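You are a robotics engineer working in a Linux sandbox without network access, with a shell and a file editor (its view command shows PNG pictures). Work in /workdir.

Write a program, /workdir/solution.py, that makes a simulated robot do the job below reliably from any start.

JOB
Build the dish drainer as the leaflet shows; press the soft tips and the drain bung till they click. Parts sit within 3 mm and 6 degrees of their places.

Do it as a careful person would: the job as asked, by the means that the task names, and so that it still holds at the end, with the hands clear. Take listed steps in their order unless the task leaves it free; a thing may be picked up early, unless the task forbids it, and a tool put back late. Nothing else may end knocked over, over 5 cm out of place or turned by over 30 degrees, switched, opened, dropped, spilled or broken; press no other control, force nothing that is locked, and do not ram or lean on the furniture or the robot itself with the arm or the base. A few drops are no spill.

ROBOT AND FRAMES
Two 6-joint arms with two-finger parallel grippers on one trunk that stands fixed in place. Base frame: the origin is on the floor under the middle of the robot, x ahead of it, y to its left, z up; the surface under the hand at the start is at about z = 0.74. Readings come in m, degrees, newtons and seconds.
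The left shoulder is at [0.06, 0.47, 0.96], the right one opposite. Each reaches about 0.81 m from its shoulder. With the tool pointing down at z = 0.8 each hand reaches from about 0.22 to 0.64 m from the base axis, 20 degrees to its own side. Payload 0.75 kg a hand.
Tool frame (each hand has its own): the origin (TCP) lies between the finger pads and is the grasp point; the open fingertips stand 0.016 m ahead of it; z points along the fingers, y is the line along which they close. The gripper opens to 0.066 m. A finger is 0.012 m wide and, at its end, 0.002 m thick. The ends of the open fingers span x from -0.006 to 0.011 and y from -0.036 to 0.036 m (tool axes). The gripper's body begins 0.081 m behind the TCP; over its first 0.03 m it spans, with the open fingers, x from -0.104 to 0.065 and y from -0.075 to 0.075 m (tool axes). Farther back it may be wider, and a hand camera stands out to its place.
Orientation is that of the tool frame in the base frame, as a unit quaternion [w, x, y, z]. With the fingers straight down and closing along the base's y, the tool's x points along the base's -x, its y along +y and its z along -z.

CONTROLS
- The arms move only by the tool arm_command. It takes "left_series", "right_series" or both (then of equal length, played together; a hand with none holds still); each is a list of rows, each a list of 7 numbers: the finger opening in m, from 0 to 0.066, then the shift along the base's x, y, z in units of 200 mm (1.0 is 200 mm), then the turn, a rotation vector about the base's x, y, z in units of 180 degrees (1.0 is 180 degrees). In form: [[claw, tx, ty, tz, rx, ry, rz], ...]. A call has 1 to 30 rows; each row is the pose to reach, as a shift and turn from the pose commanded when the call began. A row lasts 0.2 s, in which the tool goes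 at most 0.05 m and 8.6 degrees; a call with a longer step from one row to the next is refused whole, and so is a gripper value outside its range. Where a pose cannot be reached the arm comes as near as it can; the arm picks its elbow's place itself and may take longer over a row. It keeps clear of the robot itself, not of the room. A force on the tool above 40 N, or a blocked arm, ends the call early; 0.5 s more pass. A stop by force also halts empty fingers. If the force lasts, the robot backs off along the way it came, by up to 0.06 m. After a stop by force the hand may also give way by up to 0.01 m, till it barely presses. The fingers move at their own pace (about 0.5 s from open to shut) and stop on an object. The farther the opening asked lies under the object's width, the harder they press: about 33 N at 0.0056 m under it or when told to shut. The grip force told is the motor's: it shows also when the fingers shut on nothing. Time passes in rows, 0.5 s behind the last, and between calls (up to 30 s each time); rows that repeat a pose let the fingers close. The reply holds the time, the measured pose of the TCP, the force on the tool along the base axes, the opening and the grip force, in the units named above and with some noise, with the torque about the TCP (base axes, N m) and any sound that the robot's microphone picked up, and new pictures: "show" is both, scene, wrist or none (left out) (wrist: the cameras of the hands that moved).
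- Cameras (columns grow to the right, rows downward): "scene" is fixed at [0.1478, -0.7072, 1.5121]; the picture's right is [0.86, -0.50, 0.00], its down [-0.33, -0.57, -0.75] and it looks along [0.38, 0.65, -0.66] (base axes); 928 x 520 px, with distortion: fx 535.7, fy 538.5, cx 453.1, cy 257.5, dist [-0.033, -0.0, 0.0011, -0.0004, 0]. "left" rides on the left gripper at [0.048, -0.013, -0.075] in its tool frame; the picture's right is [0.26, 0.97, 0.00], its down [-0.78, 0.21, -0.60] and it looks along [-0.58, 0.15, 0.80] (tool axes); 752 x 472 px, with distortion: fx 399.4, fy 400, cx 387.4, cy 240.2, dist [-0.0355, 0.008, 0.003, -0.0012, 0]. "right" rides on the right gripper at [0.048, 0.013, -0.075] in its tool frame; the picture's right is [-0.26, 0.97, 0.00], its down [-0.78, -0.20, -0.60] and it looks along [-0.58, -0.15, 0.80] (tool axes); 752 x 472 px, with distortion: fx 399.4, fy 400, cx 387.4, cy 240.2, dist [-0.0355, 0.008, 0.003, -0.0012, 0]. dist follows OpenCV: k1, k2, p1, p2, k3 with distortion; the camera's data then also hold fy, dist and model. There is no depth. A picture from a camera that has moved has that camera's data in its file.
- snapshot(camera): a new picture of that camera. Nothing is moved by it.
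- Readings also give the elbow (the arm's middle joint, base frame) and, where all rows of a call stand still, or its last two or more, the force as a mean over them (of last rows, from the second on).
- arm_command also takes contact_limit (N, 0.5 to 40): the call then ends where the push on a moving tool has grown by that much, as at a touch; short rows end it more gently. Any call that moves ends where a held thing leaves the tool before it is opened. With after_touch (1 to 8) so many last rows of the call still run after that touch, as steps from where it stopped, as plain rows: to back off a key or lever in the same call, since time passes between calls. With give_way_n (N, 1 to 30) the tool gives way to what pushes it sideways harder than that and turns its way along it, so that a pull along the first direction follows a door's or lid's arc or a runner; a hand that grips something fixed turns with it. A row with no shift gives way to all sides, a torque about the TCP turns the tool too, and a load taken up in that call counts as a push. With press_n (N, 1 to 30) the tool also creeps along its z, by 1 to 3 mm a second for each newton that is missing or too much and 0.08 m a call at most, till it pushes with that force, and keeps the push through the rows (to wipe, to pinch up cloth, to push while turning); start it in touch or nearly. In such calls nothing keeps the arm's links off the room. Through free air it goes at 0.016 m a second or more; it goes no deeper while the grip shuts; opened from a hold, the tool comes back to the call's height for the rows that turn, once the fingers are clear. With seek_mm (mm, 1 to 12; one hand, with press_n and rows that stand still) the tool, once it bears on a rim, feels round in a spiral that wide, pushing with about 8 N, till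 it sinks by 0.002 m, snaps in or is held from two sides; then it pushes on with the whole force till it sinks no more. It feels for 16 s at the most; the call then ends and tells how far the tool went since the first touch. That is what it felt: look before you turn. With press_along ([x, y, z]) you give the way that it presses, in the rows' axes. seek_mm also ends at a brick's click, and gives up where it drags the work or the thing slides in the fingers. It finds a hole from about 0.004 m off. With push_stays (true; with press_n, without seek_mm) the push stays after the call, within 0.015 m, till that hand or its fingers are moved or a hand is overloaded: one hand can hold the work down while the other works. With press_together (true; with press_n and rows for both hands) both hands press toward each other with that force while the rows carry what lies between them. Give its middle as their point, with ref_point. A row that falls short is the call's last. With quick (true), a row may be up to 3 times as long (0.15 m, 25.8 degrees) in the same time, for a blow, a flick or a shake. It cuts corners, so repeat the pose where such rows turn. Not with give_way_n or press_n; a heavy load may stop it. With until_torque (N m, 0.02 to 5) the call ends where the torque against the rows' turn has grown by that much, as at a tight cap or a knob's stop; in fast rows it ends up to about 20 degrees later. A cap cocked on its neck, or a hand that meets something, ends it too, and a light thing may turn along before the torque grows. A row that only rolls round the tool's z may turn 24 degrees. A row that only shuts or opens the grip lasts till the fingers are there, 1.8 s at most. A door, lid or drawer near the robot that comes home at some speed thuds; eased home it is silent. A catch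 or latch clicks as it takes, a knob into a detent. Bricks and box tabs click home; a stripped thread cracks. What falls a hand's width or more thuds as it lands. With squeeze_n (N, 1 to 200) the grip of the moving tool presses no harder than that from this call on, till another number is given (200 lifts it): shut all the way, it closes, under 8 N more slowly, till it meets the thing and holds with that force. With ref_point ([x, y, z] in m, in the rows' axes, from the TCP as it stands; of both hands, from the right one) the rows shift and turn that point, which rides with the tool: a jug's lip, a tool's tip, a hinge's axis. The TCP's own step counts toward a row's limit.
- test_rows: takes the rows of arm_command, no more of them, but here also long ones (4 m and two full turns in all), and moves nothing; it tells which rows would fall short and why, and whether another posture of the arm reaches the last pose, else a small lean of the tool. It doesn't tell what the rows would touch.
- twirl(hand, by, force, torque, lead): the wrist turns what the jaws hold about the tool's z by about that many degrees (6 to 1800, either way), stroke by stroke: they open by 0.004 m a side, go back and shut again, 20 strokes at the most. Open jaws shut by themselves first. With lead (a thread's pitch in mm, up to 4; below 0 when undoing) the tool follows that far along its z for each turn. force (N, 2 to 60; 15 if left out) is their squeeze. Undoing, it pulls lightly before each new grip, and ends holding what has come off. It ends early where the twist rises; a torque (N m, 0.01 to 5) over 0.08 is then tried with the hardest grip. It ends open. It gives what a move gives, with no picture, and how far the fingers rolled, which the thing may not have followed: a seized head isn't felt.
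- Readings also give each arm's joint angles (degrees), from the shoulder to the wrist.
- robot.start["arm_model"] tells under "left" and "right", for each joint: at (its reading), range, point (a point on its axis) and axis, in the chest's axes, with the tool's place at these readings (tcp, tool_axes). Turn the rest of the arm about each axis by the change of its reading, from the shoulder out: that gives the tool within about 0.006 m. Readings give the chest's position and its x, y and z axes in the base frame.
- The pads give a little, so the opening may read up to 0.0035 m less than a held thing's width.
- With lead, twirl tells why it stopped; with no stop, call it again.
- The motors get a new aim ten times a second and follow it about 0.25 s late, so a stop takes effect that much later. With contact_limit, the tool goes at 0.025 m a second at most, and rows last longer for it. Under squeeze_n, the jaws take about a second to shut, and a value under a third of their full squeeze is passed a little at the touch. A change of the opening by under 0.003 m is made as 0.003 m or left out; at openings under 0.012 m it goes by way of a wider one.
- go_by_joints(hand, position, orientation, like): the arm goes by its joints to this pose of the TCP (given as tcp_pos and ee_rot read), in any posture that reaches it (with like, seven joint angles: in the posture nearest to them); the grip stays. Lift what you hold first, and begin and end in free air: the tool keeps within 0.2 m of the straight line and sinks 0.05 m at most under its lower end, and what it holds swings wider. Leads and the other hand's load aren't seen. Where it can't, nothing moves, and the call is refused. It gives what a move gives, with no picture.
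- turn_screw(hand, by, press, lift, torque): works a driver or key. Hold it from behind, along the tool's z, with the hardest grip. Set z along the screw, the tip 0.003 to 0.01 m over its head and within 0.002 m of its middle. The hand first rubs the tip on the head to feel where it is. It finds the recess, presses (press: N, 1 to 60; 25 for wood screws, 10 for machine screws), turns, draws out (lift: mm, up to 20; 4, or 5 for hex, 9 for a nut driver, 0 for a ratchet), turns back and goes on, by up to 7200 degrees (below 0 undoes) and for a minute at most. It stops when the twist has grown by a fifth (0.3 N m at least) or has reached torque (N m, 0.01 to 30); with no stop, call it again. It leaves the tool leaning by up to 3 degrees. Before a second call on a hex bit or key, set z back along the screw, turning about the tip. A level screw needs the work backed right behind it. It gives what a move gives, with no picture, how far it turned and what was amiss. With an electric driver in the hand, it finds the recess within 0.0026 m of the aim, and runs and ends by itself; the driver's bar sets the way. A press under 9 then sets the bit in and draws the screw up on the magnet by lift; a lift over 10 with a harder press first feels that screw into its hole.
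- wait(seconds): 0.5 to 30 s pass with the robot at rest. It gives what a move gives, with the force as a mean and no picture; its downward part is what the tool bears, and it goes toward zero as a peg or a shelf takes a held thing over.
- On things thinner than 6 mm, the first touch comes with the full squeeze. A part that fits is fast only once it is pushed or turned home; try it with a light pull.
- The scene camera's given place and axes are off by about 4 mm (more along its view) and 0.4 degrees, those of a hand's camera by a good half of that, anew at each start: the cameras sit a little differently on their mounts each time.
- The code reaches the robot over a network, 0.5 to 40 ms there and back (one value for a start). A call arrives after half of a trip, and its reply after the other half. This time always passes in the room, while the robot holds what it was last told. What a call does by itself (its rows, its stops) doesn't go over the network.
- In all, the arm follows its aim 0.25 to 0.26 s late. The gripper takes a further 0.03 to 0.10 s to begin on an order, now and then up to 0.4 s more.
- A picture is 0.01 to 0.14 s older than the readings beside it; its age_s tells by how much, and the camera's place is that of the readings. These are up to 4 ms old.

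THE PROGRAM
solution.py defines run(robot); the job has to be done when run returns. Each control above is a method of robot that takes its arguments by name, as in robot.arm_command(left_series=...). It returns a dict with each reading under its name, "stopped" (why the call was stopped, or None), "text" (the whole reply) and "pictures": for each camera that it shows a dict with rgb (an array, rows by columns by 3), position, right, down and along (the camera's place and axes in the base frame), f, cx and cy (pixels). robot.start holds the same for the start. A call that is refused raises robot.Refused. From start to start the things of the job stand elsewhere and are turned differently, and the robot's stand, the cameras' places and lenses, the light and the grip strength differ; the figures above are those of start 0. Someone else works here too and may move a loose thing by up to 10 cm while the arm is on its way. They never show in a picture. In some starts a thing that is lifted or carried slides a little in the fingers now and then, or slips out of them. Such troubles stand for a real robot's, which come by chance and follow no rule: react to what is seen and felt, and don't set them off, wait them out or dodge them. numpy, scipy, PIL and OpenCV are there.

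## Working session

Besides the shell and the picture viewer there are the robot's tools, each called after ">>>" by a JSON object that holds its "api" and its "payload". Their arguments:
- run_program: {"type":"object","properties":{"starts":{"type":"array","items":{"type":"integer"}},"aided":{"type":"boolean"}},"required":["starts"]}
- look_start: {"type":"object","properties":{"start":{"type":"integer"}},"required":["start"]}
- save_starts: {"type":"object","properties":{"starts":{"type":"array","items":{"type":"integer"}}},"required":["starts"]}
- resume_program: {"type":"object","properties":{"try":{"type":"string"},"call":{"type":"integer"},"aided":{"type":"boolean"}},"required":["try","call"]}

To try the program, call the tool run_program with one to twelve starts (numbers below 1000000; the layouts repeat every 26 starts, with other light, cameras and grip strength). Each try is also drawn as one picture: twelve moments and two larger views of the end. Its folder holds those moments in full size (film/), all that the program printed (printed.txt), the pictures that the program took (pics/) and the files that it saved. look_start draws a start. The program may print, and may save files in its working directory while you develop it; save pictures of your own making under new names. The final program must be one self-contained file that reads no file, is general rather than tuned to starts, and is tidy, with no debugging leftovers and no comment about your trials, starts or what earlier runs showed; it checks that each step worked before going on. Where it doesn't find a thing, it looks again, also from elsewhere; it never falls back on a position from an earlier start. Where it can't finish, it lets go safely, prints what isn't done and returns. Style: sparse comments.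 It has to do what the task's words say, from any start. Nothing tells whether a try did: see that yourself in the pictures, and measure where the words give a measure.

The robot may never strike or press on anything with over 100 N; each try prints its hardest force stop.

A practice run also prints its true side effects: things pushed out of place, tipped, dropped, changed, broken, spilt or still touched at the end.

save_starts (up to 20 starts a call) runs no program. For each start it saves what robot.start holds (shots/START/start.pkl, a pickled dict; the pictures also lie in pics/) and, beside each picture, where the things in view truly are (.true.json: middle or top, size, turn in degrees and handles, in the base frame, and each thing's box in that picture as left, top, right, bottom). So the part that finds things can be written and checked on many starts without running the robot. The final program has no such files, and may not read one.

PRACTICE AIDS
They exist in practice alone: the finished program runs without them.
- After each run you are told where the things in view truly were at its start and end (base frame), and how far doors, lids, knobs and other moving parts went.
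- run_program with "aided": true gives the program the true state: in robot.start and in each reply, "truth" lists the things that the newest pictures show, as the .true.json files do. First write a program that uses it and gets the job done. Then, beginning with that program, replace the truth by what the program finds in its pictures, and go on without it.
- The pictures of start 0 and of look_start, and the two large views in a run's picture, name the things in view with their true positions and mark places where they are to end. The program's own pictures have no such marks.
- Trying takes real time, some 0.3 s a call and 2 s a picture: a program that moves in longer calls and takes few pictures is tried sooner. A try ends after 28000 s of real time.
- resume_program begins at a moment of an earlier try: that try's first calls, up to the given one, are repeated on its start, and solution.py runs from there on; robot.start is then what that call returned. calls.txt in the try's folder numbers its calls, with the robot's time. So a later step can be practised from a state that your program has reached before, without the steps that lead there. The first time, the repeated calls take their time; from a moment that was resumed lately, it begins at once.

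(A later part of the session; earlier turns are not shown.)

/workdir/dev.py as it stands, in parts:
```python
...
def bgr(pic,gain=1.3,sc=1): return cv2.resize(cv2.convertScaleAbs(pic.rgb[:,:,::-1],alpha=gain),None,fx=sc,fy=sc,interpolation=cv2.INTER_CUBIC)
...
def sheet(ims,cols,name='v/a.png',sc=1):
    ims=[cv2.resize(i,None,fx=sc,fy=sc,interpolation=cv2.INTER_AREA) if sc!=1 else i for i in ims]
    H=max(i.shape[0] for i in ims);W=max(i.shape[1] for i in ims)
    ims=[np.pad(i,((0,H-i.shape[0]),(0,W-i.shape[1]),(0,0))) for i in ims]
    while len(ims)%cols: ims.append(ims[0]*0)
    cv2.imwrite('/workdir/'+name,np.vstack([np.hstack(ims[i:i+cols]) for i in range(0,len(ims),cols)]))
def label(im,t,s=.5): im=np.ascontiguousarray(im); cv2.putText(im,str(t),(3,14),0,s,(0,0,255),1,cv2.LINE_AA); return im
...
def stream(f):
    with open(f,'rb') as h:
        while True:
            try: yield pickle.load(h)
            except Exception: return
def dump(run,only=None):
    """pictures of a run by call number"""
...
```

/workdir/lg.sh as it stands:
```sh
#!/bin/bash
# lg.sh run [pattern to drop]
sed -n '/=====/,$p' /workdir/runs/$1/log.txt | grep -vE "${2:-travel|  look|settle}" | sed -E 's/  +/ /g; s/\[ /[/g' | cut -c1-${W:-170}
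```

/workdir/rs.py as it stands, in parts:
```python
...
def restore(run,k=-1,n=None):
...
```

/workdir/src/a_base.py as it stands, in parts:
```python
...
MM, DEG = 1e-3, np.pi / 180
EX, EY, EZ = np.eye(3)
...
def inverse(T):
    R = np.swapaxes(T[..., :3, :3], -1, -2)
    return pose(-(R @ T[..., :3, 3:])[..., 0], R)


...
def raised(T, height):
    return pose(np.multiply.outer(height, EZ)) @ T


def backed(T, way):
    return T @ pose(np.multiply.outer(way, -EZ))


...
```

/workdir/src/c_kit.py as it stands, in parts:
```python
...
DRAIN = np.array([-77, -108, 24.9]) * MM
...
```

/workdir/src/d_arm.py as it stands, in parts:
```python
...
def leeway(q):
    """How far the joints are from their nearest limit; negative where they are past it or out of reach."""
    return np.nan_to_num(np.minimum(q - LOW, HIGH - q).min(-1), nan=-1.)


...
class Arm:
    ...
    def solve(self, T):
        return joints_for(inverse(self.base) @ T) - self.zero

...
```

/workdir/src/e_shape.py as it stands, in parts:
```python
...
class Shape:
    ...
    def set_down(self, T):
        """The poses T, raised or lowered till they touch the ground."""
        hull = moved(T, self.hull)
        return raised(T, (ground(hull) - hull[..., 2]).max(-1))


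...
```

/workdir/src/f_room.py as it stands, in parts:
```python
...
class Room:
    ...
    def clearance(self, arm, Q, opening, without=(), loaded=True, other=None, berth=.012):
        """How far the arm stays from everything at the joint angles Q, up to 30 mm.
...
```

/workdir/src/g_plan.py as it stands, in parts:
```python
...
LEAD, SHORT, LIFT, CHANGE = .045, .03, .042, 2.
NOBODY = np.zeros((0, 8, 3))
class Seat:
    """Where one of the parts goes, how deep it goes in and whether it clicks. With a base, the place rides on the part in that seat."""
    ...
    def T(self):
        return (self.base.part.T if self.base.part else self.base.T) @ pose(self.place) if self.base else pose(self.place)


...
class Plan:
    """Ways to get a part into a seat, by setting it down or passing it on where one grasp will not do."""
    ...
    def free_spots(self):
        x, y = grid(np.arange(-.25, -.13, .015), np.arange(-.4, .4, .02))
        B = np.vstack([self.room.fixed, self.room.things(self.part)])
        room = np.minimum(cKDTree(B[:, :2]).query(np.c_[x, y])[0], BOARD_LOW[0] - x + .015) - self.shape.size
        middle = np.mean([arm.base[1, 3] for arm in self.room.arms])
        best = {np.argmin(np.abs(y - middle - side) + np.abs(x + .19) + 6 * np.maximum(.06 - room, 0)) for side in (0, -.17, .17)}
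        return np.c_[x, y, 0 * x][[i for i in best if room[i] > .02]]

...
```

View /workdir/runs/018_start0/film.png

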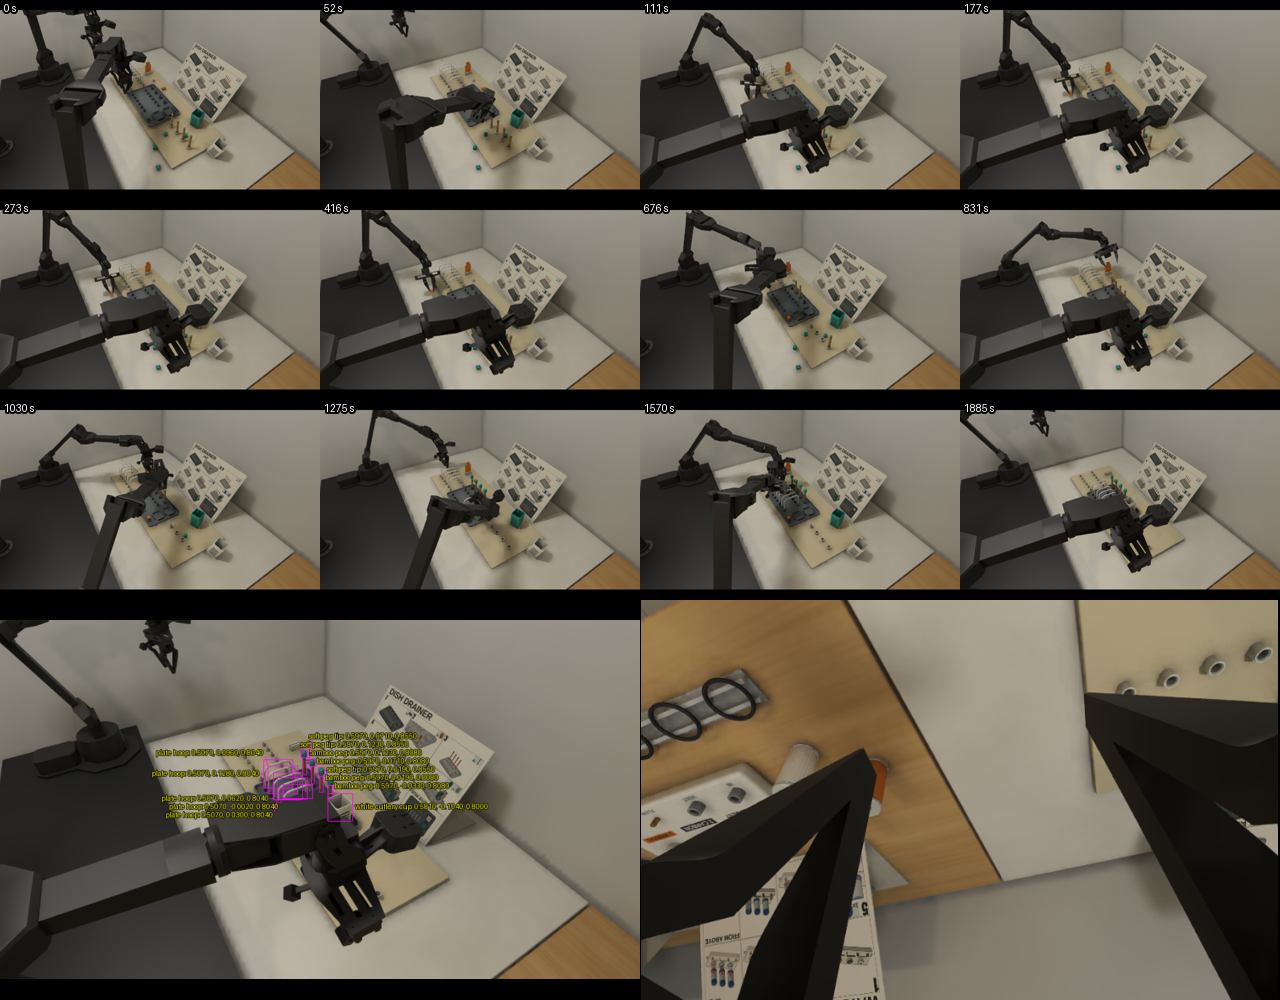

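```bash
cd /workdir; W=200 ./lg.sh 018_start0 | grep -v "no place for" | uniq -f2 | head -70; echo; W=200 ./lg.sh 018_start2 | grep -v "no place for" | uniq -f2| head -12
```

```text
23 67| ===== the drain bung
26 84| inspect bung [137.52 85.74 21.74] [-0.98 -0.2 -0.07] share 0.96 rival 0.49 1
26 84| FETCH bung left 2.5 [-36. 65.35 45.49 20.82 29.53 -26.13] [0.7 -0.52 -0.49] [-12.05 -3.76 19.33] 0.024
28 92| confirm bung share 0.90 support 41 [-0.24 0.22 -0.1 -2.75 1.37 -1.35]
32 97| grasp bung left width 19.9 [0.24 0.29 -0.48 -0.03 0.3 -0.19]
37 108| lay bung left [-0.28 0.92 0.52 0.27 0.3 0.17]
44 122| inspect bung [-189.85 159.47 9.78] [0.11 0.99 -0. ] share 0.96 rival 0.47 1
44 122| PICK bung left 3.2 [-32.69 30.39 123.62 -74.19 29.16 -45.01] [-0.82 0. -0.57] [-6.88 0. 26.98]
46 127| confirm bung share 0.86 support 38 [0.08 -0.4 1.11 0.81 -0.04 0.06]
50 133| grasp bung left width 15.8 [0.62 -0.35 0.3 -0.42 -0.06 0.17]
52 136| NEXT inf
76 164| AHEAD teal cup True 0.8060394585104154
76 164| ===== peg 2
100 188| ===== peg 3
124 212| ===== peg 1
148 236| ===== peg 4
172 261| ===== hoop 6
196 285| ===== hoop 5
220 309| ===== hoop 4
244 333| ===== hoop 3
268 357| ===== hoop 2
292 382| ===== hoop 1
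316 406| ===== the white cup
340 430| ===== the teal cup
370 480| ===== the drain bung
370 480| NEXT inf
375 492| lay bung left [1.83 -2.27 2.51 -0.73 -0.49 0.16]
382 506| inspect bung [-184.05 -7.66 9.78] [0.61 -0.79 0.05] share 0.82 rival 0.51 1
382 506| PICK bung right 2.5 [45.29 52.25 72.62 38.72 58.95 76.08] [-0.82 0. -0.57] [-6.88 0. 26.98]
385 515| confirm bung share 0.97 support 43 [-0.13 -0.38 1.25 -0.69 -0.52 0.42]
389 521| grasp bung right width 15.8 [0.64 1.32 0.25 0.32 -0.03 -0.5 ]
391 524| NEXT seat 1.3
394 536| measure bung 2 share 0.85 support 42 [-0.09 -0.07 1.46 0.24 -2.59 -0.31] [0.17 0.18 0.31]
396 538| sink step 3.0 force 1.4 height 8.6 [-0.13 -0.1 ] 0.0164
397 540| sink step 3.0 force 1.6 height 5.0 [-0.16 0.75] 0.0164
398 541| sink step 3.3 force 1.4 height 2.2 [0.66 -0.16] 0.0164
399 542| sink step 3.7 force 1.7 height 1.1 [1.09 0.52] 0.0164
400 543| sink step 3.3 force 3.3 height 0.8 [1.66 1.08] 0.0164
401 544| sink step 3.3 force 5.8 height 0.3 [1.41 0.82] 0.0164
402 545| sink step 3.1 force 8.7 height 0.3 [1.3 0.47] 0.0164
403 546| sink step 3.1 force 12.9 height 0.2 [0.98 -0.02] 0.0164
404 548| sink step 3.1 force 18.3 height -0.3 [0.08 -0.77] 0.0164
405 549| !! snap
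405 549| sink step 3.0 force 23.2 height -0.5 [-0.46 -0.82] 0.0166
411 556| check the drain bung share 0.63 support 35 [-0.77 0.01 1.66 0.63 -1.49 0.01] [0.56 0.32 0.15]
411 556| AHEAD teal cup True 0.8057542403404125
411 556| ===== peg 2
411 556| PICK peg right 4.5 [48.97 46.17 99.7 -106.02 69.47 146.96] [-0.98 0. -0.17] [-12.34 3.31 91.3 ]
413 560| confirm peg share 0.88 support 67 [-0.31 -0.35 0.91 0.25 0.6 -0. ]
418 567| grasp peg right width 8.6 [-0.68 -0.7 1.05 -0.07 -0.04 0.16]
420 570| NEXT seat 1.7
424 584| measure peg 2 share 0.95 support 131 [1.78 0.51 0.98 0.02 -0.98 0.44] [0.09 0.32 0.13]
427 588| sink step 3.0 force 0.8 height 21.0 [0.38 0.08] 0.0086
428 589| sink step 3.0 force 0.9 height 16.3 [-0.02 0.45] 0.0086
429 590| sink step 3.9 force 0.8 height 13.2 [-0.45 0.4 ] 0.0086
430 592| sink step 4.9 force 1.0 height 7.1 [-0.22 0.57] 0.0086
431 593| sink step 5.1 force 0.8 height 1.8 [-0.27 0.33] 0.0086
432 594| sink step 3.5 force 0.8 height 0.1 [0.13 0.91] 0.0086
433 595| sink step 3.0 force 1.4 height 0.0 [0.83 1.36] 0.0086
434 596| sink step 3.0 force 2.5 height -0.2 [1.1 1.7] 0.0086
437 599| measure peg 2 share 0.80 support 97 [0.09 -0.09 -0.85 0.05 0.49 0.01] [0.09 0.37 0.22]
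437 599| bottomed True [0.36 1.21 -0.25]
443 605| check peg 2 share 0.84 support 150 [-0.28 0.91 -0.49 0.58 0.21 0. ] [0.2 0.38 0.06]
443 605| ===== peg 3
443 605| PICK peg right 1.1 [39.04 35.6 92.38 -58.39 52.91 108.06] [-0.71 0. -0.71] [-2.45 1.41 93.07]
445 610| confirm peg share 0.93 support 82 [0.33 -0.55 -0.34 0.61 0.82 0. ]
449 615| grasp peg right width 8.6 [1.56 1.02 0.33 0.26 -0.2 0.28]
451 619| NEXT seat 0.7
454 626| measure peg 2 share 0.98 support 101 [-0.28 -0.8 -1.33 0.32 -0.36 -0.37] [0.2 0.26 0.12]
456 628| sink step 3.0 force 0.9 height 20.3 [-1.34 0.27] 0.0086

23 68| ===== the drain bung
25 80| inspect bung [96.13 383.12 22.67] [0.87 -0.49 0.01] share 0.85 rival 0.37 1
25 80| PICK bung left 7.7 [-9.18 62.61 41.63 1.67 77.94 20.23] [-1. 0. -0.] [-10.5 0. 19.75]
27 88| confirm bung share 0.91 support 42 [-0.36 0.72 1.33 0.5 0.01 0.11]
31 94| grasp bung left width 15.8 [0.65 0.2 -1.01 -0.02 -0.01 -0.07]
33 97| NEXT inf
57 125| ===== peg 2
81 150| ===== peg 3
105 174| ===== peg 1
129 198| ===== peg 4
153 223| ===== hoop 6
177 247| ===== hoop 5
```

```bash
cd /workdir; awk '$1>=228 && $1<=262' runs/018_start8/log.txt | sed -E 's/  +/ /g; s/\[ /[/g' | cut -c1-260; cat dev.py rs.py tplan.py
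```

```text
228 408| sink step 3.3 force 5.9 height 0.6 [0.19 1.19] 0.0177
229 409| !! snap
229 409| sink step 3.2 force 8.5 height -0.3 [-0.69 0.67] 0.0177
234 416| look left doubt 1.0 share 0.85 support 201 [-0.35 0.14 -0.06 -0.03 0.01 -0.05]
235 417| look right doubt 1.0 share 1.00 support 20 [0.01 -0.03 -0.03 -0.01 -0. -0. ]
235 417| check the tip on peg 2 share 0.95 support 60 [0.49 -0.51 -0.24 0.09 -0.18 -0. ] [0.28 0.26 0.1 ]
235 417| ===== the tip on peg 3
235 417| travel right 2 1.0 [27.64 24.81 108.27 -28.3 59.26 14.01]
237 423| look right doubt 1.1 share 0.83 support 42 [-0.01 0.13 -0.25 0.03 0.02 -0.01]
237 423| travel right 2 1.0 [-14.2 40.59 92.05 44.44 79.87 69.31]
238 428| look right doubt 1.3 share 0.82 support 13 [0. -0.27 -0.08 -0.04 -0.01 -0.01]
238 428| inspect tip [-80.35 -394.84 22.5 ] [-0.03 0.01 1. ] share 0.91 rival 0.68 1
238 428| PICK tip right 1.6 [32.88 35.08 115.5 -64.5 53.76 139.82] [-0.71 0. -0.71] [-2.65 4.59 21.05]
238 428| travel right 2 1.0 [37.94 30. 116.01 -58.14 58.19 136.33]
240 434| look right doubt 1.1 share 0.91 support 20 [-0.06 0.16 -0.07 -0.01 -0.01 -0.01]
240 434| confirm tip share 0.92 support 36 [-0.05 -0.25 0.09 0.82 0.8 -0.04]
241 436| settle [1.32 0.4 1.12]
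242 437| settle [-0.61 -0.3 -0.37]
243 438| settle [-0.52 -0.74 -0.73]
244 439| !! stopped in row 1 (right hand): the force on the tool passed its limit at 40 N (the reading thud
245 440| grasp tip right width 17.7 [-0.26 -2.85 0.29 -0.44 -0.04 -0.26]
247 444| NEXT seat 0.7
248 444| travel right 2 1.0 [40.92 57.36 38.47 5.89 40.26 -9.4 ]
250 450| look right doubt 1.0 share 0.88 support 35 [0.01 -0.19 -0.24 -0.05 -0. -0.01]
250 450| travel left 1 1.0 [-18.41 57.04 38.91 -50.29 71.31 138.42]
251 455| look left doubt 1.0 share 0.88 support 128 [-0.61 0.43 -0.17 -0.04 0.07 -0.06]
251 455| measure tip 2 share 0.90 support 36 [-3.79 0.07 3.57 -0.18 9.66 0.23] [0.21 0.28 0.32]
251 455| travel left 1 1.0 [-18.34 57.03 38.81 -50.25 71.35 138.36]
252 457| look left doubt 1.0 share 0.87 support 132 [-0.18 0.34 -0.16 -0.03 0.01 -0. ]
252 457| measure tip 3 share 0.82 support 51 [-3.62 -0.04 3.24 -0.18 9.95 0.24] [0.21 0.29 0.29]
252 457| travel left 2 1.0 [-29.5 35.42 47.59 -27.35 62.18 -121.36]
254 465| look left doubt 1.1 share 0.83 support 258 [-0.01 -0.05 0.1 -0.06 -0.03 -0.04]
254 465| measure tip 4 share 0.83 support 61 [-3.65 0. 3.26 -0.22 9.76 0.28] [0.17 0.26 0.23]
254 465| confirm peg share 0.86 support 166 [0.84 0.22 0.03 -0.09 -0.38 -0.03]
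254 465| travel right 1 1.0 [40.92 50.55 58.34 11.84 17.35 -15.98]
256 468| look right doubt 1.0 share 0.92 support 14 [-0.01 0.01 0.02 0.01 0. -0. ]
256 468| travel left 2 1.0 [-27.93 38.48 83.74 -91.6 30.97 -128.13]
257 472| look left doubt 1.0 share 0.90 support 276 [-0.53 0.33 -0.12 0.03 0.04 0.01]
257 472| measure tip 2 share 0.72 support 34 [0.09 0.2 -0.21 0.08 0.61 -0.09] [0.15 0.24 0.2 ]
257 472| confirm peg share 0.88 support 93 [0.1 0.26 -0.09 0.38 -0.03 0.01]
258 473| settle [-0.45 0.5 -0.26]
259 474| sink step 3.0 force 0.9 height 13.3 [0.15 -0.76] 0.0177
260 476| sink step 3.0 force 0.9 height 12.3 [1.48 0.46] 0.0177
261 477| sink step 3.2 force 1.6 height 6.0 [-0.38 -0.47] 0.0177
262 478| sink step 4.8 force 0.9 height 3.4 [1.15 0.94] 0.0177
import os
os.environ['OMP_NUM_THREADS']=os.environ['OPENBLAS_NUM_THREADS']='1'
import pickle,glob,json,sys,time
def load(*fs,g=None):
    for f in fs: exec(compile(open(f).read(),f,'exec'),g if g is not None else globals())
load(*sorted(glob.glob('/workdir/src/[a-w]_*.py')))
cv2.setNumThreads(1)
np.set_printoptions(precision=2,suppress=True,linewidth=190)
def bgr(pic,gain=1.3,sc=1): return cv2.resize(cv2.convertScaleAbs(pic.rgb[:,:,::-1],alpha=gain),None,fx=sc,fy=sc,interpolation=cv2.INTER_CUBIC)
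def draw(pic,E,im=None,gain=1.3,sc=1,col=None):
    if im is None: im=bgr(pic,gain,sc)
    if len(E)==0: return im
    uv,n,w=in_picture(pic,E); f,_,g,_=match(pic,E,3)
    for a,b,k in zip(uv,f,g):
        c=col or ((0,255,0) if k>0 and norm(a-b)<1.2 else (0,0,255))
        cv2.circle(im,tuple(np.round(((a+.5)*sc-.5)*16).astype(int)),10,c,-1,cv2.LINE_AA,4)
    return im
def crop(im,pic,P,r,sc=1):
    u,v=np.round((pic.project(P)+.5)*sc).astype(int); r=int(r*sc); u=int(np.clip(u,0,im.shape[1])); v=int(np.clip(v,0,im.shape[0]))
    return np.pad(im,((r,r),(r,r),(0,0)))[v:v+2*r,u:u+2*r].copy()
def sheet(ims,cols,name='v/a.png',sc=1):
    ims=[cv2.resize(i,None,fx=sc,fy=sc,interpolation=cv2.INTER_AREA) if sc!=1 else i for i in ims]
    H=max(i.shape[0] for i in ims);W=max(i.shape[1] for i in ims)
    ims=[np.pad(i,((0,H-i.shape[0]),(0,W-i.shape[1]),(0,0))) for i in ims]
    while len(ims)%cols: ims.append(ims[0]*0)
    cv2.imwrite('/workdir/'+name,np.vstack([np.hstack(ims[i:i+cols]) for i in range(0,len(ims),cols)]))
def label(im,t,s=.5): im=np.ascontiguousarray(im); cv2.putText(im,str(t),(3,14),0,s,(0,0,255),1,cv2.LINE_AA); return im
def start(s): return pickle.load(open(f'/workdir/shots/{s}/start.pkl','rb'))
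def kit_true(s): s%=26; return pose([.528+.05*(s in(14,18)),.003+.05*(s in(6,18,23)),.74])
def pics(run):
    out=[]
    for d in pickle.load(open(f'/workdir/runs/{run}/pics.pkl','rb')):
        p=Picture(d['data']); p.T=d['T']; p.__dict__.update({k:v for k,v in d.items() if k not in('data','w')}); p.widths=d['w']; out.append(p)
    return out
def stream(f):
    with open(f,'rb') as h:
        while True:
            try: yield pickle.load(h)
            except Exception: return
def dump(run,only=None):
    """pictures of a run by call number"""
    run=run if '/' in run else '/workdir/runs/'+run; out={}
    files=sorted((f for f in glob.glob(run+'/pics/*.png') if not os.path.basename(f).startswith('000')),key=lambda f:int(os.path.basename(f).split('_')[0])); k=0
    for d in stream(run+'/dump.pkl'):
        j=k
        while j<len(files) and not(files[j].endswith(d['name']+'.png') and np.allclose(json.load(open(files[j][:-3]+'json'))['position'],d['data']['position'],atol=2e-4)): j+=1
        if j==len(files): print('no picture',d['n'],d['name']); continue
        f=[files[j]]; k=j+1
        if only is not None and d['n'] not in only: continue
        p=Picture(dict(d['data'],rgb=cv2.imread(f[0])[:,:,::-1].copy())); p.T=d['T']; p.__dict__.update({k:v for k,v in d.items() if k not in('data',)})
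        S=d['solids']
        p.cover(np.concatenate([S['left'][:4] if d['name']=='left' else S['left'],S['right'][:4] if d['name']=='right' else S['right'],[d['leaflet']] if d['name']!='scene' or d['leaflet'][:,2].max()>.281 else S['left'][:1]]))
        out[d['n']]=p
    return out
SH=dict(tip=Tip(),bung=Bung(),peg=Peg(),hoop=Hoop(),teal=Cup(True),white=Cup(False),div=Divider())
BYNAME={s.name:s for s in SH.values()}
def overlay(V,shape,T,r=50,sc=3,gain=1.4,size=None):
    c=moved(T,shape.middle); out=[]
    for p in V:
        rr=size and shape.size*1.25*p.f[0]/p.local(c)[2]; s=size/2/rr if size else sc
        out.append(crop(draw(p,seen_edges(p,shape.edges,T),gain=gain,sc=s),p,c,rr or r,s))
    return out
def near(V,shape,T,n=4):
    c=moved(T,shape.middle); W=[p for p in V if p.shows(moved(T,shape.hull)).mean()>.85]
    return sorted(W,key=lambda p:norm(p.eye-c))[:n]
def things(s):
    out=json.load(open(glob.glob(f'/workdir/shots/{s%26}/pics/*scene*.true.json')[0]))['things']; K=inverse(kit_true(s))
    for t in out: t['c']=moved(K,t['centre'])
    return out
from dev import *
def restore(run,k=-1,n=None):
    S=list(stream(f'runs/{run}/states.pkl')); st=S[k] if n is None else [s for s in S if s['n']==n][0]
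    class Rb: pass
    rb=Rb(); rb.start=next(stream(f'runs/{run}/replies.pkl'))[2]; A=[Arm(rb,h) for h in('left','right')]
    R=Room(A,st['kit'],np.array(rb.start['pictures']['scene']['position'])); R.wary=False; R.leaflet=st['leaflet']
    R.parts=[Part(BYNAME[n],T) for n,T,s in st['parts']]
    for p,(n,T,s) in zip(R.parts,st['parts']): p.seat=s
    for a,d in zip(A,st['arms']): a.__dict__.update(d); a.held=None if d['held'] is None else R.parts[d['held']]
    return R
if __name__=='__main__':
    R=restore('014_start112'); d=R.parts[10]; teal=R.parts[11]
    cs=Seat('c',[teal],CUP_SEATS['teal'],.011); teal.seat=cs
    pl=Plan(R,d,Seat('d',[d],EZ*.003,.082,base=cs))
    print([(a.name,(v<np.inf).sum(),v.min()) for a,v in pl.ahead.items()])
    print([(a.name,(pl.table(a,d.T[None],LIFT)[0]<np.inf).sum()) for a in R.arms])
    print(pl.pick(),pl.cost)
from dev import *
rng=np.random.default_rng(int(os.environ.get('SEED',0)))
def world(s):
    class Rb: pass
    rb=Rb(); rb.start=start(s); A=[Arm(rb,h) for h in('left','right')]; K=kit_true(s)
    for a in A: a.place(K); a.q=a.park.copy(); a.width=WIDE
    R=Room(A,K,np.array(rb.start['pictures']['scene']['position'])); R.wary=False; lf=find_leaflet([Picture(rb.start['pictures']['scene']).seen_from(K)]); R.leaflet=moved(lf.T,Leaflet().solid)
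    P=dict(peg=[Part(SH['peg'],pose(h*[1,1,0]+EZ*BOARD)) for h in PEG_HOLDERS],hoop=[Part(SH['hoop'],pose((-.01,y,BOARD))) for y in HOOP_HOLDERS[::-2,1]],div=[Part(SH['div'],pose((.13,.29,BOARD)))],tip=[])
    for t in things(s):
        k={'soft':'tip','teal':'teal','whit':'white'}.get(t['name'][:4])
        if k:
            sh=SH[k]; R0=rot_z(rng.uniform(0,6.28))@rot_y(t['tilt']*DEG) if t['tilt']>30 else rot_z(t['yaw']*DEG+np.pi/2*rng.integers(2))
            P.setdefault(k,[]).append(Part(sh,sh.set_down(pose(t['c'],R0)@pose(-sh.middle))))
    ex=json.load(open('extra.json')).get(str(s),{}) if os.path.exists('extra.json') else {}
    b=ex.get('bung',[.137,.086]); P['bung']=[Part(SH['bung'],SH['bung'].set_down(pose([b[0],b[1],0],rot_z(b[2] if len(b)>2 else rng.uniform(0,6.28)))@SH['bung'].rests[0]))]
    while len(P['tip'])<4: P['tip'].append(Part(SH['tip'],pose((-.2,-.42+.03*len(P['tip']),0))))
    R.parts=sum(P.values(),[]); return R,P
def desc(arm,H): 
    q=arm.solve(H); return '%s t%.0f a%.0f q%s'%(arm.name[0],np.degrees(np.arccos(-H[2,2])),np.degrees(np.arctan2(H[1,2],H[0,2])),np.round(q/DEG).astype(int).tolist())
def go(R,arm,H,op,log):
    q=arm.solve(H); p=R.path(arm,q,op)
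    if p is None: log.append('NOPATH')
    elif len(p)>1: log.append('via%d'%(len(p)-1))
    arm.q=q
def do(R,part,seat,V):
    t=time.process_time(); log=[]; out=''
    for leg in range(6):
        holder=[a for a in R.arms if a.held]; pl=Plan(R,part,seat)
        if not holder:
            r=pl.pick()
            if r is None or pl.cost>11:
                f=pl.fetch(); tag='f'
                if f is None and r is None:
                    for o in sorted((p for p in R.parts if p is not part and not p.seat and p.shape.name not in('peg','hoop')),key=lambda p:norm(p.middle-part.middle))[:2]:
                        f=f or pl.fetch([o]); tag='f[-%s]'%o.shape.name
                        if f: break
                if f:
                    arm,G,w,T=f; log.append('fetch %.1f '%pl.cost+desc(arm,part.T@G)+' to '+desc(arm,T@G)); out+=tag+'%s%.0f_'%(arm.name[0].upper(),pl.cost); R.other(arm).q=R.other(arm).park
                    if tag=='f': go(R,arm,backed(part.T@G,SHORT),min(w+PLAY,WIDE),log)
                    part.T=T; arm.q=arm.park; continue
            if r is None: out+='FAILPICK'; break
            arm,G,w=r; R.other(arm).q=R.other(arm).park; H=part.T@G; log.append('pick %.1f '%pl.cost+desc(arm,H)); go(R,arm,backed(H,LEAD),min(w+PLAY,WIDE),log); out+='%s%.0f'%(arm.name[0].upper(),pl.cost)
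            arm.held,arm.grip,arm.grip_width,arm.width=part,inverse(G),w,w; arm.q=arm.solve(raised(H,LIFT)); continue
        arm=holder[0]; r=pl.onward(arm)
        if r is None: out+='FAILON'; arm.held=None; break
        if r[0]=='pass':
            q,G,w=r[1]; go(R,arm,arm.hand(q),arm.width,log); arm.carry(); tk=R.other(arm); log.append('pass '+desc(arm,arm.hand())+' > '+desc(tk,part.T@G))
            p=R.path(tk,tk.solve(backed(part.T@G,LEAD)),w+PLAY,berth=.003)
            if p is None: log.append('NOPATH')
            tk.q=tk.solve(part.T@G); tk.held,tk.grip,tk.grip_width,tk.width=part,inverse(G),w,w; arm.held=None; arm.q=arm.park; out+='>'; continue
        H=r[1]@inverse(arm.grip); log.append(r[0]+' %.1f '%pl.cost+desc(arm,H)); go(R,arm,raised(H,seat.depth+.02 if r[0]=='seat' else LIFT),arm.width,log)
        arm.held=None; part.T=r[1]; arm.q=arm.solve(backed(H,LEAD))
        if r[0]=='seat': break
        out+='_'
    part.T=seat.T; part.seat=seat
    if V: print(' ',seat.name,'%.1fs'%(time.process_time()-t),' | '.join(log))
    return out+'!'*log.count('NOPATH')
def job(s,V):
    R,P=world(s); t=time.process_time(); o=[do(R,P['bung'][0],Seat('bung',[],DRAIN-EZ*.0059,.0059),V)]
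    for p,k in zip(P['peg'],[1,2,0,3]): o.append(do(R,p,Seat('peg%d'%k,P['peg'],PEG_SOCKETS[k]*[1,1,0]+EZ*FLOOR,.0194),V))
    for p,b in zip(P['tip'],P['peg']): o.append(do(R,p,Seat('tip',[],EZ*.087,.013,True,b.seat),V))
    for p,y in zip(P['hoop'],HOOP_SOCKETS[::-2,1]): o.append(do(R,p,Seat('hoop',[],(-.022,y,FLOOR),.0154),V))
    for k in('white','teal'): o.append(do(R,P[k][0],Seat(k,P[k],CUP_SEATS[k],.011),V))
    o.append(do(R,P['div'][0],Seat('div',[],EZ*.003,.082,base=P['teal'][0].seat),V))
    print(s,' '.join(o),'%.0fs'%(time.process_time()-t),flush=True)
if __name__=='__main__':
    for s in sys.argv[2:]: job(int(s),int(sys.argv[1]))
```

```bash
cd /workdir; cat > t.py <<'E'
from rs import *
R=list(stream('runs/018_start8/replies.pkl'))
for n in range(241,248):
    nm,kw,r=R[n]; print(n,nm,len(kw.get('right_series',[])),r['right_tcp_pos'],r['right_wrist_force'],r['right_width'],r['right_grip_force'],r['stopped'],r.get('heard'))
D=dump('018_start8',[237,238,240,250,251])
ims=[label(bgr(D[n],1.4,.8),n) for n in D]
sheet(ims[:4],2)
R=restore('018_start0',n=52); a=R.arms[0]; p=a.held
pl=Plan(R,p,Seat('b',[p],DRAIN-EZ*.0059,.0059,True))
print(pl.free_spots(), a.grip, [(k.name,(v<np.inf).sum()) for k,v in pl.ahead.items()])
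H=pl.seat.T@p.shape.spins@inverse(a.grip); Q=a.solve(H); print(leeway(Q)/DEG, leeway(a.solve(backed(H,LEAD)))/DEG,leeway(a.solve(raised(H,.026)))/DEG)
H=p.shape.set_down(p.T)@inverse(a.grip); print(R.clearance(a,a.solve(H)[None],.03,[p],False,NOBODY))
E
python3 t.py
```

```text
241 arm_command 5 [0.4406, -0.3828, 0.7869] [-1.7, -0.5, 5.7] 0.0299 0.0 None None
242 arm_command 3 [0.4386, -0.3834, 0.7854] [-4.9, -4.3, 3.7] 0.0299 0.1 None None
243 arm_command 5 [0.446, -0.3946, 0.7724] [-7.7, -4.7, 6.5] 0.0299 0.1 None None
244 arm_command 3 [0.446, -0.3968, 0.7733] [0.2, -0.5, 3.6] 0.0177 33.0 stopped in row 1 (right hand): the force on the tool passed its limit at 40 N (the readings are from after the stop); the commanded pose is now the measured one thud
245 arm_command 3 [0.4462, -0.3967, 0.7735] [2.0, -0.2, 0.8] 0.0177 33.1 None None
246 arm_command 5 [0.4448, -0.3958, 0.7765] [6.4, 3.0, -10.4] 0.0177 33.0 None None
247 arm_command 7 [0.4451, -0.3921, 0.8119] [7.7, 3.7, -8.7] 0.0177 32.9 None None
[[-0.19  0.16 -0.  ]
 [-0.19 -0.18 -0.  ]
 [-0.19  0.   -0.  ]] [[-0.58  0.   -0.81  0.02]
 [ 0.    1.    0.    0.  ]
 [ 0.81  0.   -0.58  0.02]
 [ 0.    0.    0.    1.  ]] [('left', np.int64(11)), ('right', np.int64(19))]
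[-57.3  -57.3  -57.3  -57.3  -57.3  -57.3  -57.3  -57.3  -57.3  -57.3  -57.3  -57.3  -57.3  -57.3  -57.3  -57.3  -57.3   -6.35   5.28   2.42 -13.69  -5.12   8.17   0.59] [ -9.06 -57.3  -57.3  -57.3  -57.3  -57.3  -57.3  -57.3  -57.3  -57.3  -57.3  -57.3  -57.3  -57.3  -57.3  -57.3  -57.3    3.6   14.01   3.36 -11.04  -3.81  12.35   9.35] [-57.3  -57.3  -57.3  -57.3  -57.3  -57.3  -57.3  -57.3  -57.3  -57.3  -57.3  -57.3  -57.3  -57.3  -57.3  -57.3  -57.3   -2.81   8.45   2.98 -13.51  -4.76  11.36   3.81]
[0.]
```

View /workdir/v/a.png

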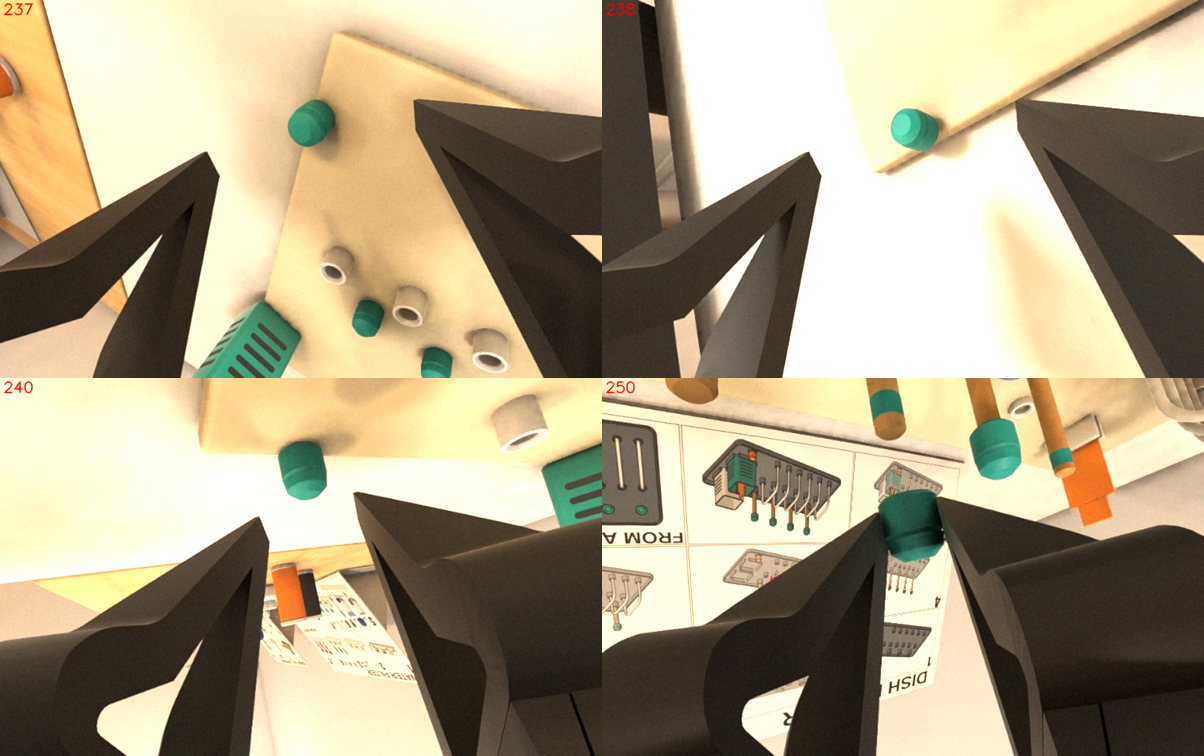

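```bash
cd /workdir; cat > rg.sh <<'E'
#!/bin/bash
# rg.sh run from to [drop]
awk -v a=$2 -v b=$3 '$1>=a && $1<=b' /workdir/runs/$1/log.txt | grep -vE "${4:-travel|  look|settle}" | sed -E 's/  +/ /g; s/\[ /[/g' | cut -c1-${W:-170}
E
chmod +x rg.sh; ./rg.sh 018_start0 548 575 "  look"; echo; ./rg.sh 018_start0 930 985; echo; ./rg.sh 018_start3 495 552
```

```text
549 770| travel right 2 1.0 [5.22 40.74 95.24 46.68 76.09 73.31]
550 776| inspect tip [-131.5 -269.29 10.28] [0.07 -0.01 1. ] share 0.83 rival 0.59 1
550 776| PICK tip right 4.2 [52.66 34.62 127.74 -95.94 48.87 156.33] [-0.82 0. -0.57] [-9.02 2.42 21.7 ]
550 776| travel right 2 1.0 [58.87 28.2 131.32 -87.45 50.86 152.41]
552 782| confirm tip share 0.85 support 32 [0.26 0.21 0.5 0.46 -0.06 3.03]
553 784| settle [-0.07 1.2 0.05]
554 785| settle [-0.21 -1.35 -0.64]
555 786| settle [0.51 -0.13 -0.57]
557 789| grasp tip right width 14.1 [1.49 1.35 0.64 0.29 -0.21 0.18]
559 792| NEXT seat 1.6
559 792| travel left 1 1.0 [5. -25. 115. 0. 80. 0.]
560 796| travel right 2 1.0 [44.54 64.77 29.34 1.28 32.78 -0.32]
562 801| travel left 1 1.0 [-17.63 52.39 47.97 -60.07 71.87 -63.25]
563 805| measure tip 2 share 0.56 support 24 [-0.5 1.58 -0.57 -1.09 -2.36 1.29] [0.18 0.26 0.26]
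563 805| confirm peg share 0.83 support 69 [-0.61 -0.19 0.68 -0.13 0.71 0.01]
563 805| TROUBLE the right arm cannot reach on
566 808| NEXT lay 4.4
566 808| travel right 2 1.0 [43.53 42.3 94.47 79.7 46.43 -123.46]
568 814| measure tip 1 share 0.63 support 15 [0.3 0.25 0.09 -0.06 -0.21 0.09] [0.32 0.23 0.62]
569 815| settle [-0.26 -0.01 2.03]
572 820| lay tip right [1.41 2.11 0.88 0.7 -0.34 0.24]

930 1474| confirm hoop share 0.87 support 51 [0.11 0.08 0.01 0.04 0.13 -0.04]
935 1481| grasp hoop left width 4.4 [-0.2 -0.81 1.23 -0.14 -0.14 -0.05]
937 1484| NEXT seat 0.4
940 1491| measure hoop 2 share 0.89 support 113 [-0.22 1.03 -0.92 -0.76 -0.18 0.47] [0.3 0.36 0.15]
941 1497| measure hoop 3 share 0.89 support 187 [0.26 0.36 -0.73 -0.28 0.04 0.25] [0.21 0.27 0.13]
945 1502| sink step 3.0 force 1.6 height 13.4 [-0.48 1.45] 0.0044
946 1503| sink step 3.6 force 1.6 height 11.1 [0.7 -0.65] 0.0044
947 1504| sink step 4.3 force 2.4 height 6.5 [0.8 -1.53] 0.0044
948 1506| sink step 4.9 force 2.4 height 0.9 [0.88 -1.36] 0.0044
949 1507| sink step 3.3 force 2.2 height -0.9 [1.56 -2.61] 0.0044
950 1508| sink step 3.0 force 2.5 height -1.0 [1.48 -2.99] 0.0044
953 1510| measure hoop 2 share 0.96 support 74 [0.76 0.36 -0.5 -0.27 0.54 0.2 ] [0.69 1.56 0.4 ]
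953 1510| bottomed True [0.56 -3.06 -0.13]
959 1517| check hoop 2 share 0.71 support 95 [0.67 -0.88 -3.13 -0.41 -0.55 -0.22] [0.5 0.42 0.23]
959 1517| TROUBLE the hoop is not home
965 1530| inspect hoop [-21.8 91.38 68.14] [0. -0.04 1. ] share 0.76 rival 0.37 1
965 1530| PICK hoop left 1.0 [-38.29 45.32 60.84 -6.64 61.21 -32.76] [-0.06 -0.25 -0.97] [2.46 2.05 96.52]
967 1537| confirm hoop share 0.92 support 51 [0.35 0.19 0.54 0.01 0.68 0.34]
971 1543| grasp hoop left width 4.4 [0.05 -1.16 0.37 -0.11 0. -0.16]
973 1546| NEXT seat 0.4
976 1550| measure hoop 2 share 0.88 support 101 [0.35 1.04 -1.29 -0.65 -0.74 0.05] [0.33 0.86 0.23]
978 1558| measure hoop 3 share 0.93 support 209 [-0.02 0.88 -1.37 -0.69 -0.76 0.59] [0.18 0.25 0.11]
981 1562| sink step 3.0 force 1.6 height 15.8 [-0.33 0.65] 0.0044
982 1563| sink step 3.0 force 1.7 height 12.6 [-0.27 0.55] 0.0044
983 1564| sink step 3.8 force 1.6 height 7.9 [0.11 0.42] 0.0044
984 1565| sink step 5.2 force 1.6 height 3.4 [0.27 0.75] 0.0044
985 1566| sink step 4.0 force 2.1 height -0.9 [0.19 0.21] 0.0044

495 854| grasp hoop left width 4.4 [0.39 -0.2 0.32 -0.07 -0.13 0.26]
497 857| NEXT seat 0.5
500 864| measure hoop 2 share 0.98 support 115 [0.44 1.14 -0.56 -0.83 -0.36 0.34] [0.21 0.43 0.13]
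501 869| measure hoop 3 share 0.95 support 208 [0.32 1.35 -0.64 -0.94 -0.48 0.26] [0.14 0.24 0.1 ]
506 874| sink step 3.0 force 1.4 height 15.2 [0.19 -0.3 ] 0.0044
507 876| sink step 3.1 force 1.6 height 10.5 [-0.39 0.46] 0.0044
508 877| sink step 4.5 force 1.4 height 5.3 [0.16 0.26] 0.0044
509 878| sink step 4.6 force 1.4 height 1.1 [0.02 0.07] 0.0044
510 879| sink step 3.3 force 1.6 height -0.6 [-0.33 -0.25] 0.0044
511 880| sink step 3.0 force 2.5 height -1.2 [0.42 -4.36] 0.0044
514 882| measure hoop 2 share 0.92 support 80 [0.21 0.57 -0.27 -0.38 0.34 0.11] [0.47 0.94 0.26]
514 882| bottomed True [0.1 -4.37 0. ]
515 884| sink step 3.0 force 1.4 height -0.1 [0.66 -2.31] 0.0044
516 885| sink step 3.0 force 2.5 height -0.3 [0.9 -1.51] 0.0044
519 887| measure hoop 2 share 0.96 support 81 [1.13 -0.7 0.47 0.56 0.34 -0.19] [0.48 1.01 0.26]
519 887| bottomed True [0.16 -3.13 -0.12]
525 894| check hoop 4 share 0.66 support 94 [0.2 -0.62 -2.98 0.38 -0.16 -0.29] [0.41 0.37 0.2 ]
525 894| TROUBLE the hoop is not home
530 904| inspect hoop [-21.53 27.07 66.41] [0.01 -0.07 1. ] share 0.76 rival 0.38 1
530 904| PICK hoop left 1.5 [-39.74 47.82 59.34 -19.27 50.46 -32.1 ] [-0.11 -0.49 -0.87] [1.94 4.05 95.87]
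532 908| confirm hoop share 0.90 support 53 [0.45 -0.58 1.24 -0.37 0.99 -0.1 ]
538 916| grasp hoop left width 4.4 [0.5 -0.52 0.37 0.08 -0.05 0.11]
540 919| NEXT seat 0.4
543 923| measure hoop 2 share 0.96 support 124 [2.13 0.33 -3.55 -0.41 0.54 0.35] [0.15 0.2 0.12]
546 928| measure hoop 2 share 0.92 support 102 [-0.1 -0.14 -0.2 0.08 0.18 -0.06] [0.17 0.35 0.19]
547 932| measure hoop 3 share 0.93 support 207 [0.02 0.17 -0.28 -0.11 0.14 -0.15] [0.13 0.21 0.13]
550 935| sink step 3.0 force 1.2 height 14.6 [0.42 0.66] 0.0042
551 936| sink step 3.2 force 1.2 height 8.8 [-0.36 0.61] 0.0042
552 937| sink step 5.0 force 1.2 height 0.4 [-1.7 0.95] 0.0044
```

```bash
cd /workdir; ./rg.sh 018_start2 1085 1165; echo; ./rg.sh 018_start3 660 690; echo;  ./rg.sh 018_start1 238 262
```

```text
1085 1702| sink step 3.9 force 4.3 height 2.5 [1.85 1.9 ] 0.0022
1086 1703| sink step 3.7 force 7.1 height 2.5 [1.41 1.84] 0.0022
1087 1704| sink step 3.8 force 11.0 height 2.5 [-1.02 2.18] 0.0024
1088 1705| sink step 3.8 force 11.0 height 2.4 [-1.33 2.19] 0.0024
1091 1708| measure divider 2 share 0.56 support 17 [3.81 2.24 1.97 -0.92 2.25 -1.26] [1.03 1.6 1.2 ]
1091 1708| bottomed True [4.31 -1.18 4.2 ]
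1092 1709| sink step 4.3 force 1.2 height 4.1 [4.53 -0.81] 0.0022
1093 1710| sink step 4.2 force 3.5 height 4.0 [4.2 0.09] 0.0022
1094 1711| sink step 4.2 force 6.5 height 3.2 [2.19 1.17] 0.0024
1095 1712| sink step 4.0 force 10.0 height 3.4 [0.22 1.95] 0.0026
1096 1713| sink step 4.0 force 11.0 height 3.5 [-0.21 2.45] 0.0026
1100 1721| measure divider 2 share 0.87 support 77 [-1.53 -3.88 0.29 0.73 -0.07 2.4 ] [0.27 0.72 0.33]
1101 1724| measure divider 3 share 0.91 support 138 [-1.14 -5.52 -0.4 0.74 -0.18 3.76] [0.15 0.28 0.18]
1101 1724| confirm teal cup share 0.22 support 54 [0.13 0.55 -0.29 -0.33 -1.28 -0.72]
1101 1724| TROUBLE the teal cup is not where it was
1104 1728| NEXT seat 0.6
1107 1733| measure divider 2 share 0.94 support 82 [-0.05 0.38 0.15 -0.09 0.11 -0.01] [0.19 0.39 0.21]
1108 1734| measure divider 3 share 0.96 support 158 [-0.03 0.44 0.31 0.03 0.14 -0.14] [0.14 0.31 0.16]
1108 1734| confirm teal cup share 0.48 support 77 [-0.53 -5.61 0.16 0.73 -0.29 -0.51]
1110 1737| sink step 3.0 force 1.1 height 87.6 [0.26 0.56] 0.0022
1111 1738| sink step 3.0 force 1.6 height 87.2 [0.88 1.13] 0.0022
1112 1740| sink step 3.0 force 3.1 height 87.1 [0.98 1.05] 0.0022
1113 1741| sink step 3.0 force 5.1 height 86.7 [0.52 0.74] 0.0022
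1114 1742| sink step 3.0 force 5.5 height 86.8 [0.38 0.93] 0.0022
1118 1747| measure divider 2 share 0.90 support 79 [-0.22 0.55 -0.14 -1.05 0. 0.29] [0.19 0.62 0.35]
1119 1750| measure divider 3 share 0.91 support 136 [-0.25 0.33 -0.26 -0.38 -0.08 0.02] [0.17 0.35 0.28]
1121 1759| measure divider 4 share 0.85 support 187 [-0.21 0.08 -0.77 -0.19 -0.41 0.19] [0.11 0.19 0.13]
1121 1759| confirm teal cup share 0.30 support 91 [-0.2 1.02 0.63 -0.22 -0.16 0.68]
1121 1759| TROUBLE the teal cup is not where it was
1124 1762| NEXT seat 0.6
1127 1769| measure divider 2 share 0.95 support 75 [0.27 0.1 0.41 -0.42 0.22 0.07] [0.18 0.36 0.2 ]
1128 1770| measure divider 3 share 0.93 support 137 [0.19 0.19 0.6 -0.81 0.23 0.34] [0.14 0.32 0.18]
1128 1770| confirm teal cup share 0.49 support 41 [0.17 -0.08 0.21 0.63 -0.16 0.58]
1134 1778| sink step 3.0 force 1.2 height 86.9 [1.25 0.58] 0.0022
1135 1779| sink step 3.0 force 2.6 height 86.7 [2.02 0.93] 0.0022
1136 1780| sink step 3.0 force 4.5 height 86.6 [1.78 0.14] 0.0022
1137 1781| sink step 3.0 force 5.5 height 86.1 [0.54 0.52] 0.0022
1141 1790| measure divider 2 share 0.91 support 80 [-2.4 -0.05 -2.7 3.48 -2.05 -3. ] [0.24 0.52 0.18]
1143 1797| measure divider 3 share 0.81 support 121 [-2.61 -0.4 -2.83 1.02 -2.23 -0.29] [0.15 0.26 0.18]
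1143 1797| confirm teal cup share 0.26 support 70 [-0.68 1.17 -0.35 -0.61 -0.14 -0.02]
1143 1797| TROUBLE the teal cup is not where it was
1146 1800| NEXT seat 0.6
1149 1807| measure divider 2 share 0.92 support 71 [0.66 0.37 0.08 -0.35 0.23 -0.19] [0.21 0.44 0.28]
1150 1813| measure divider 3 share 0.80 support 120 [0.25 0.7 0.16 0.65 0.09 -1.25] [0.13 0.22 0.15]
1150 1813| confirm teal cup share 0.36 support 29 [0.15 0.72 1.19 -1.1 -0.39 0.78]
1150 1813| TROUBLE the teal cup is not where it was
1153 1816| NEXT seat 0.6
1156 1820| measure divider 2 share 0.92 support 78 [-0.89 -0.25 0.21 0.99 -0.08 -0.81] [0.22 0.41 0.19]
1157 1826| measure divider 3 share 0.57 support 90 [-0.01 -0.07 0.26 -0.27 0.06 0.1 ] [0.17 0.25 0.17]
1157 1826| confirm teal cup share 0.41 support 36 [0.26 0.51 0.25 -1.13 -0.25 0.83]
1157 1826| TROUBLE the teal cup is not where it was
1160 1829| NEXT seat 0.6
1163 1832| measure divider 2 share 0.86 support 66 [0.38 0.59 0.48 -0.48 0.26 0.08] [0.2 0.45 0.28]
1164 1833| measure divider 3 share 0.86 support 124 [0.44 0.5 0.25 -0.56 0.25 0.24] [0.18 0.44 0.28]
1165 1839| measure divider 4 share 0.79 support 169 [0.62 -0.11 -0.22 -0.02 0.15 0.27] [0.11 0.23 0.14]
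1165 1839| confirm teal cup share 0.45 support 61 [-0.09 1.08 1.01 -0.84 -0.13 1.15]

660 1081| measure hoop 2 share 0.90 support 73 [-0.22 0.17 -0.08 -0.21 -0.32 0.38] [0.37 1.16 0.2 ]
660 1081| bottomed True [0.38 -0.37 0.88]
666 1088| check hoop 1 share 0.84 support 109 [0.3 -0.5 -0.68 -0.25 -0.48 -0.27] [0.34 0.37 0.14]
666 1088| ===== the white cup
668 1095| inspect white cup [190.93 -276.4 55.71] [0. 0. 1.] share 0.84 rival 0.00 1
668 1095| PICK white cup right 1.5 [25.55 58.6 55.08 -61.45 39.99 90.19] [-0.82 0. -0.57] [0. 3.19 77.9 ]
671 1104| confirm white cup share 0.90 support 57 [0. -0.17 -0.09 0.27 0.75 0.02]
671 1104| absent? teal cup 0.12 81.2
671 1104| TROUBLE the teal cup is not where it was
678 1121| found teal cup (array([182.32, -358.26, 54.97]), array([0.01, -0. , 1. ]))
680 1128| ribs [[0.12041061654482547, 0.1754238486982677], [0.011555117578046583, 0.014474902019913248]]
680 1128| inspect teal cup [181.95 -358.03 56.02] [0.01 0.01 1. ] share 0.71 rival 0.00 2.4305495869428304
680 1128| PICK white cup right 1.5 [25.33 58.78 54.21 -59.43 40.22 88.11] [-0.82 0. -0.57] [0. 3.19 77.9 ]
682 1134| confirm white cup share 0.87 support 55 [-0.06 0.17 -0.17 -0.01 0.11 -0.12]
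686 1140| grasp white cup right width 51.0 [0.99 -0.94 0.1 -0.16 0.28 -0.2 ]
688 1143| NEXT seat 0.6

238 457| measure tip 1 share 0.65 support 16 [-2.91 0.6 5.73 -0.44 -6.43 0.36] [0.43 0.39 0.88]
240 461| lay tip left [-1.46 0.38 -0.78 -0.06 -0.02 -0.19]
244 466| PICK tip left 1.9 [-47.86 32.64 104.86 -1.06 42.38 52.49] [-1. 0. -0.] [-10.14 -2.72 12.5 ]
246 474| confirm tip share 0.16 support 9 [7.6 -2.05 -0.02 0.82 -0.19 -2.99]
246 474| TROUBLE the tip is not where it was
251 484| inspect tip [-179.88 155.83 10.55] [0.01 0.06 1. ] share 0.32 rival 0.32 1
254 495| found tip (array([-177.57, 153.95, 9.27]), array([0.13, 0.21, 0.97]))
256 503| inspect tip [-177.89 153.74 9.75] [-0.77 -0.64 -0.03] share 0.93 rival 0.70 1
256 503| PICK tip left 1.8 [-53.75 34.81 101.99 18.08 45.12 73.25] [-0.98 0. -0.21] [-9.65 0. 14.62]
258 509| confirm tip share 0.87 support 31 [0.12 0.11 -0.23 -0.58 0.59 0.05]
```

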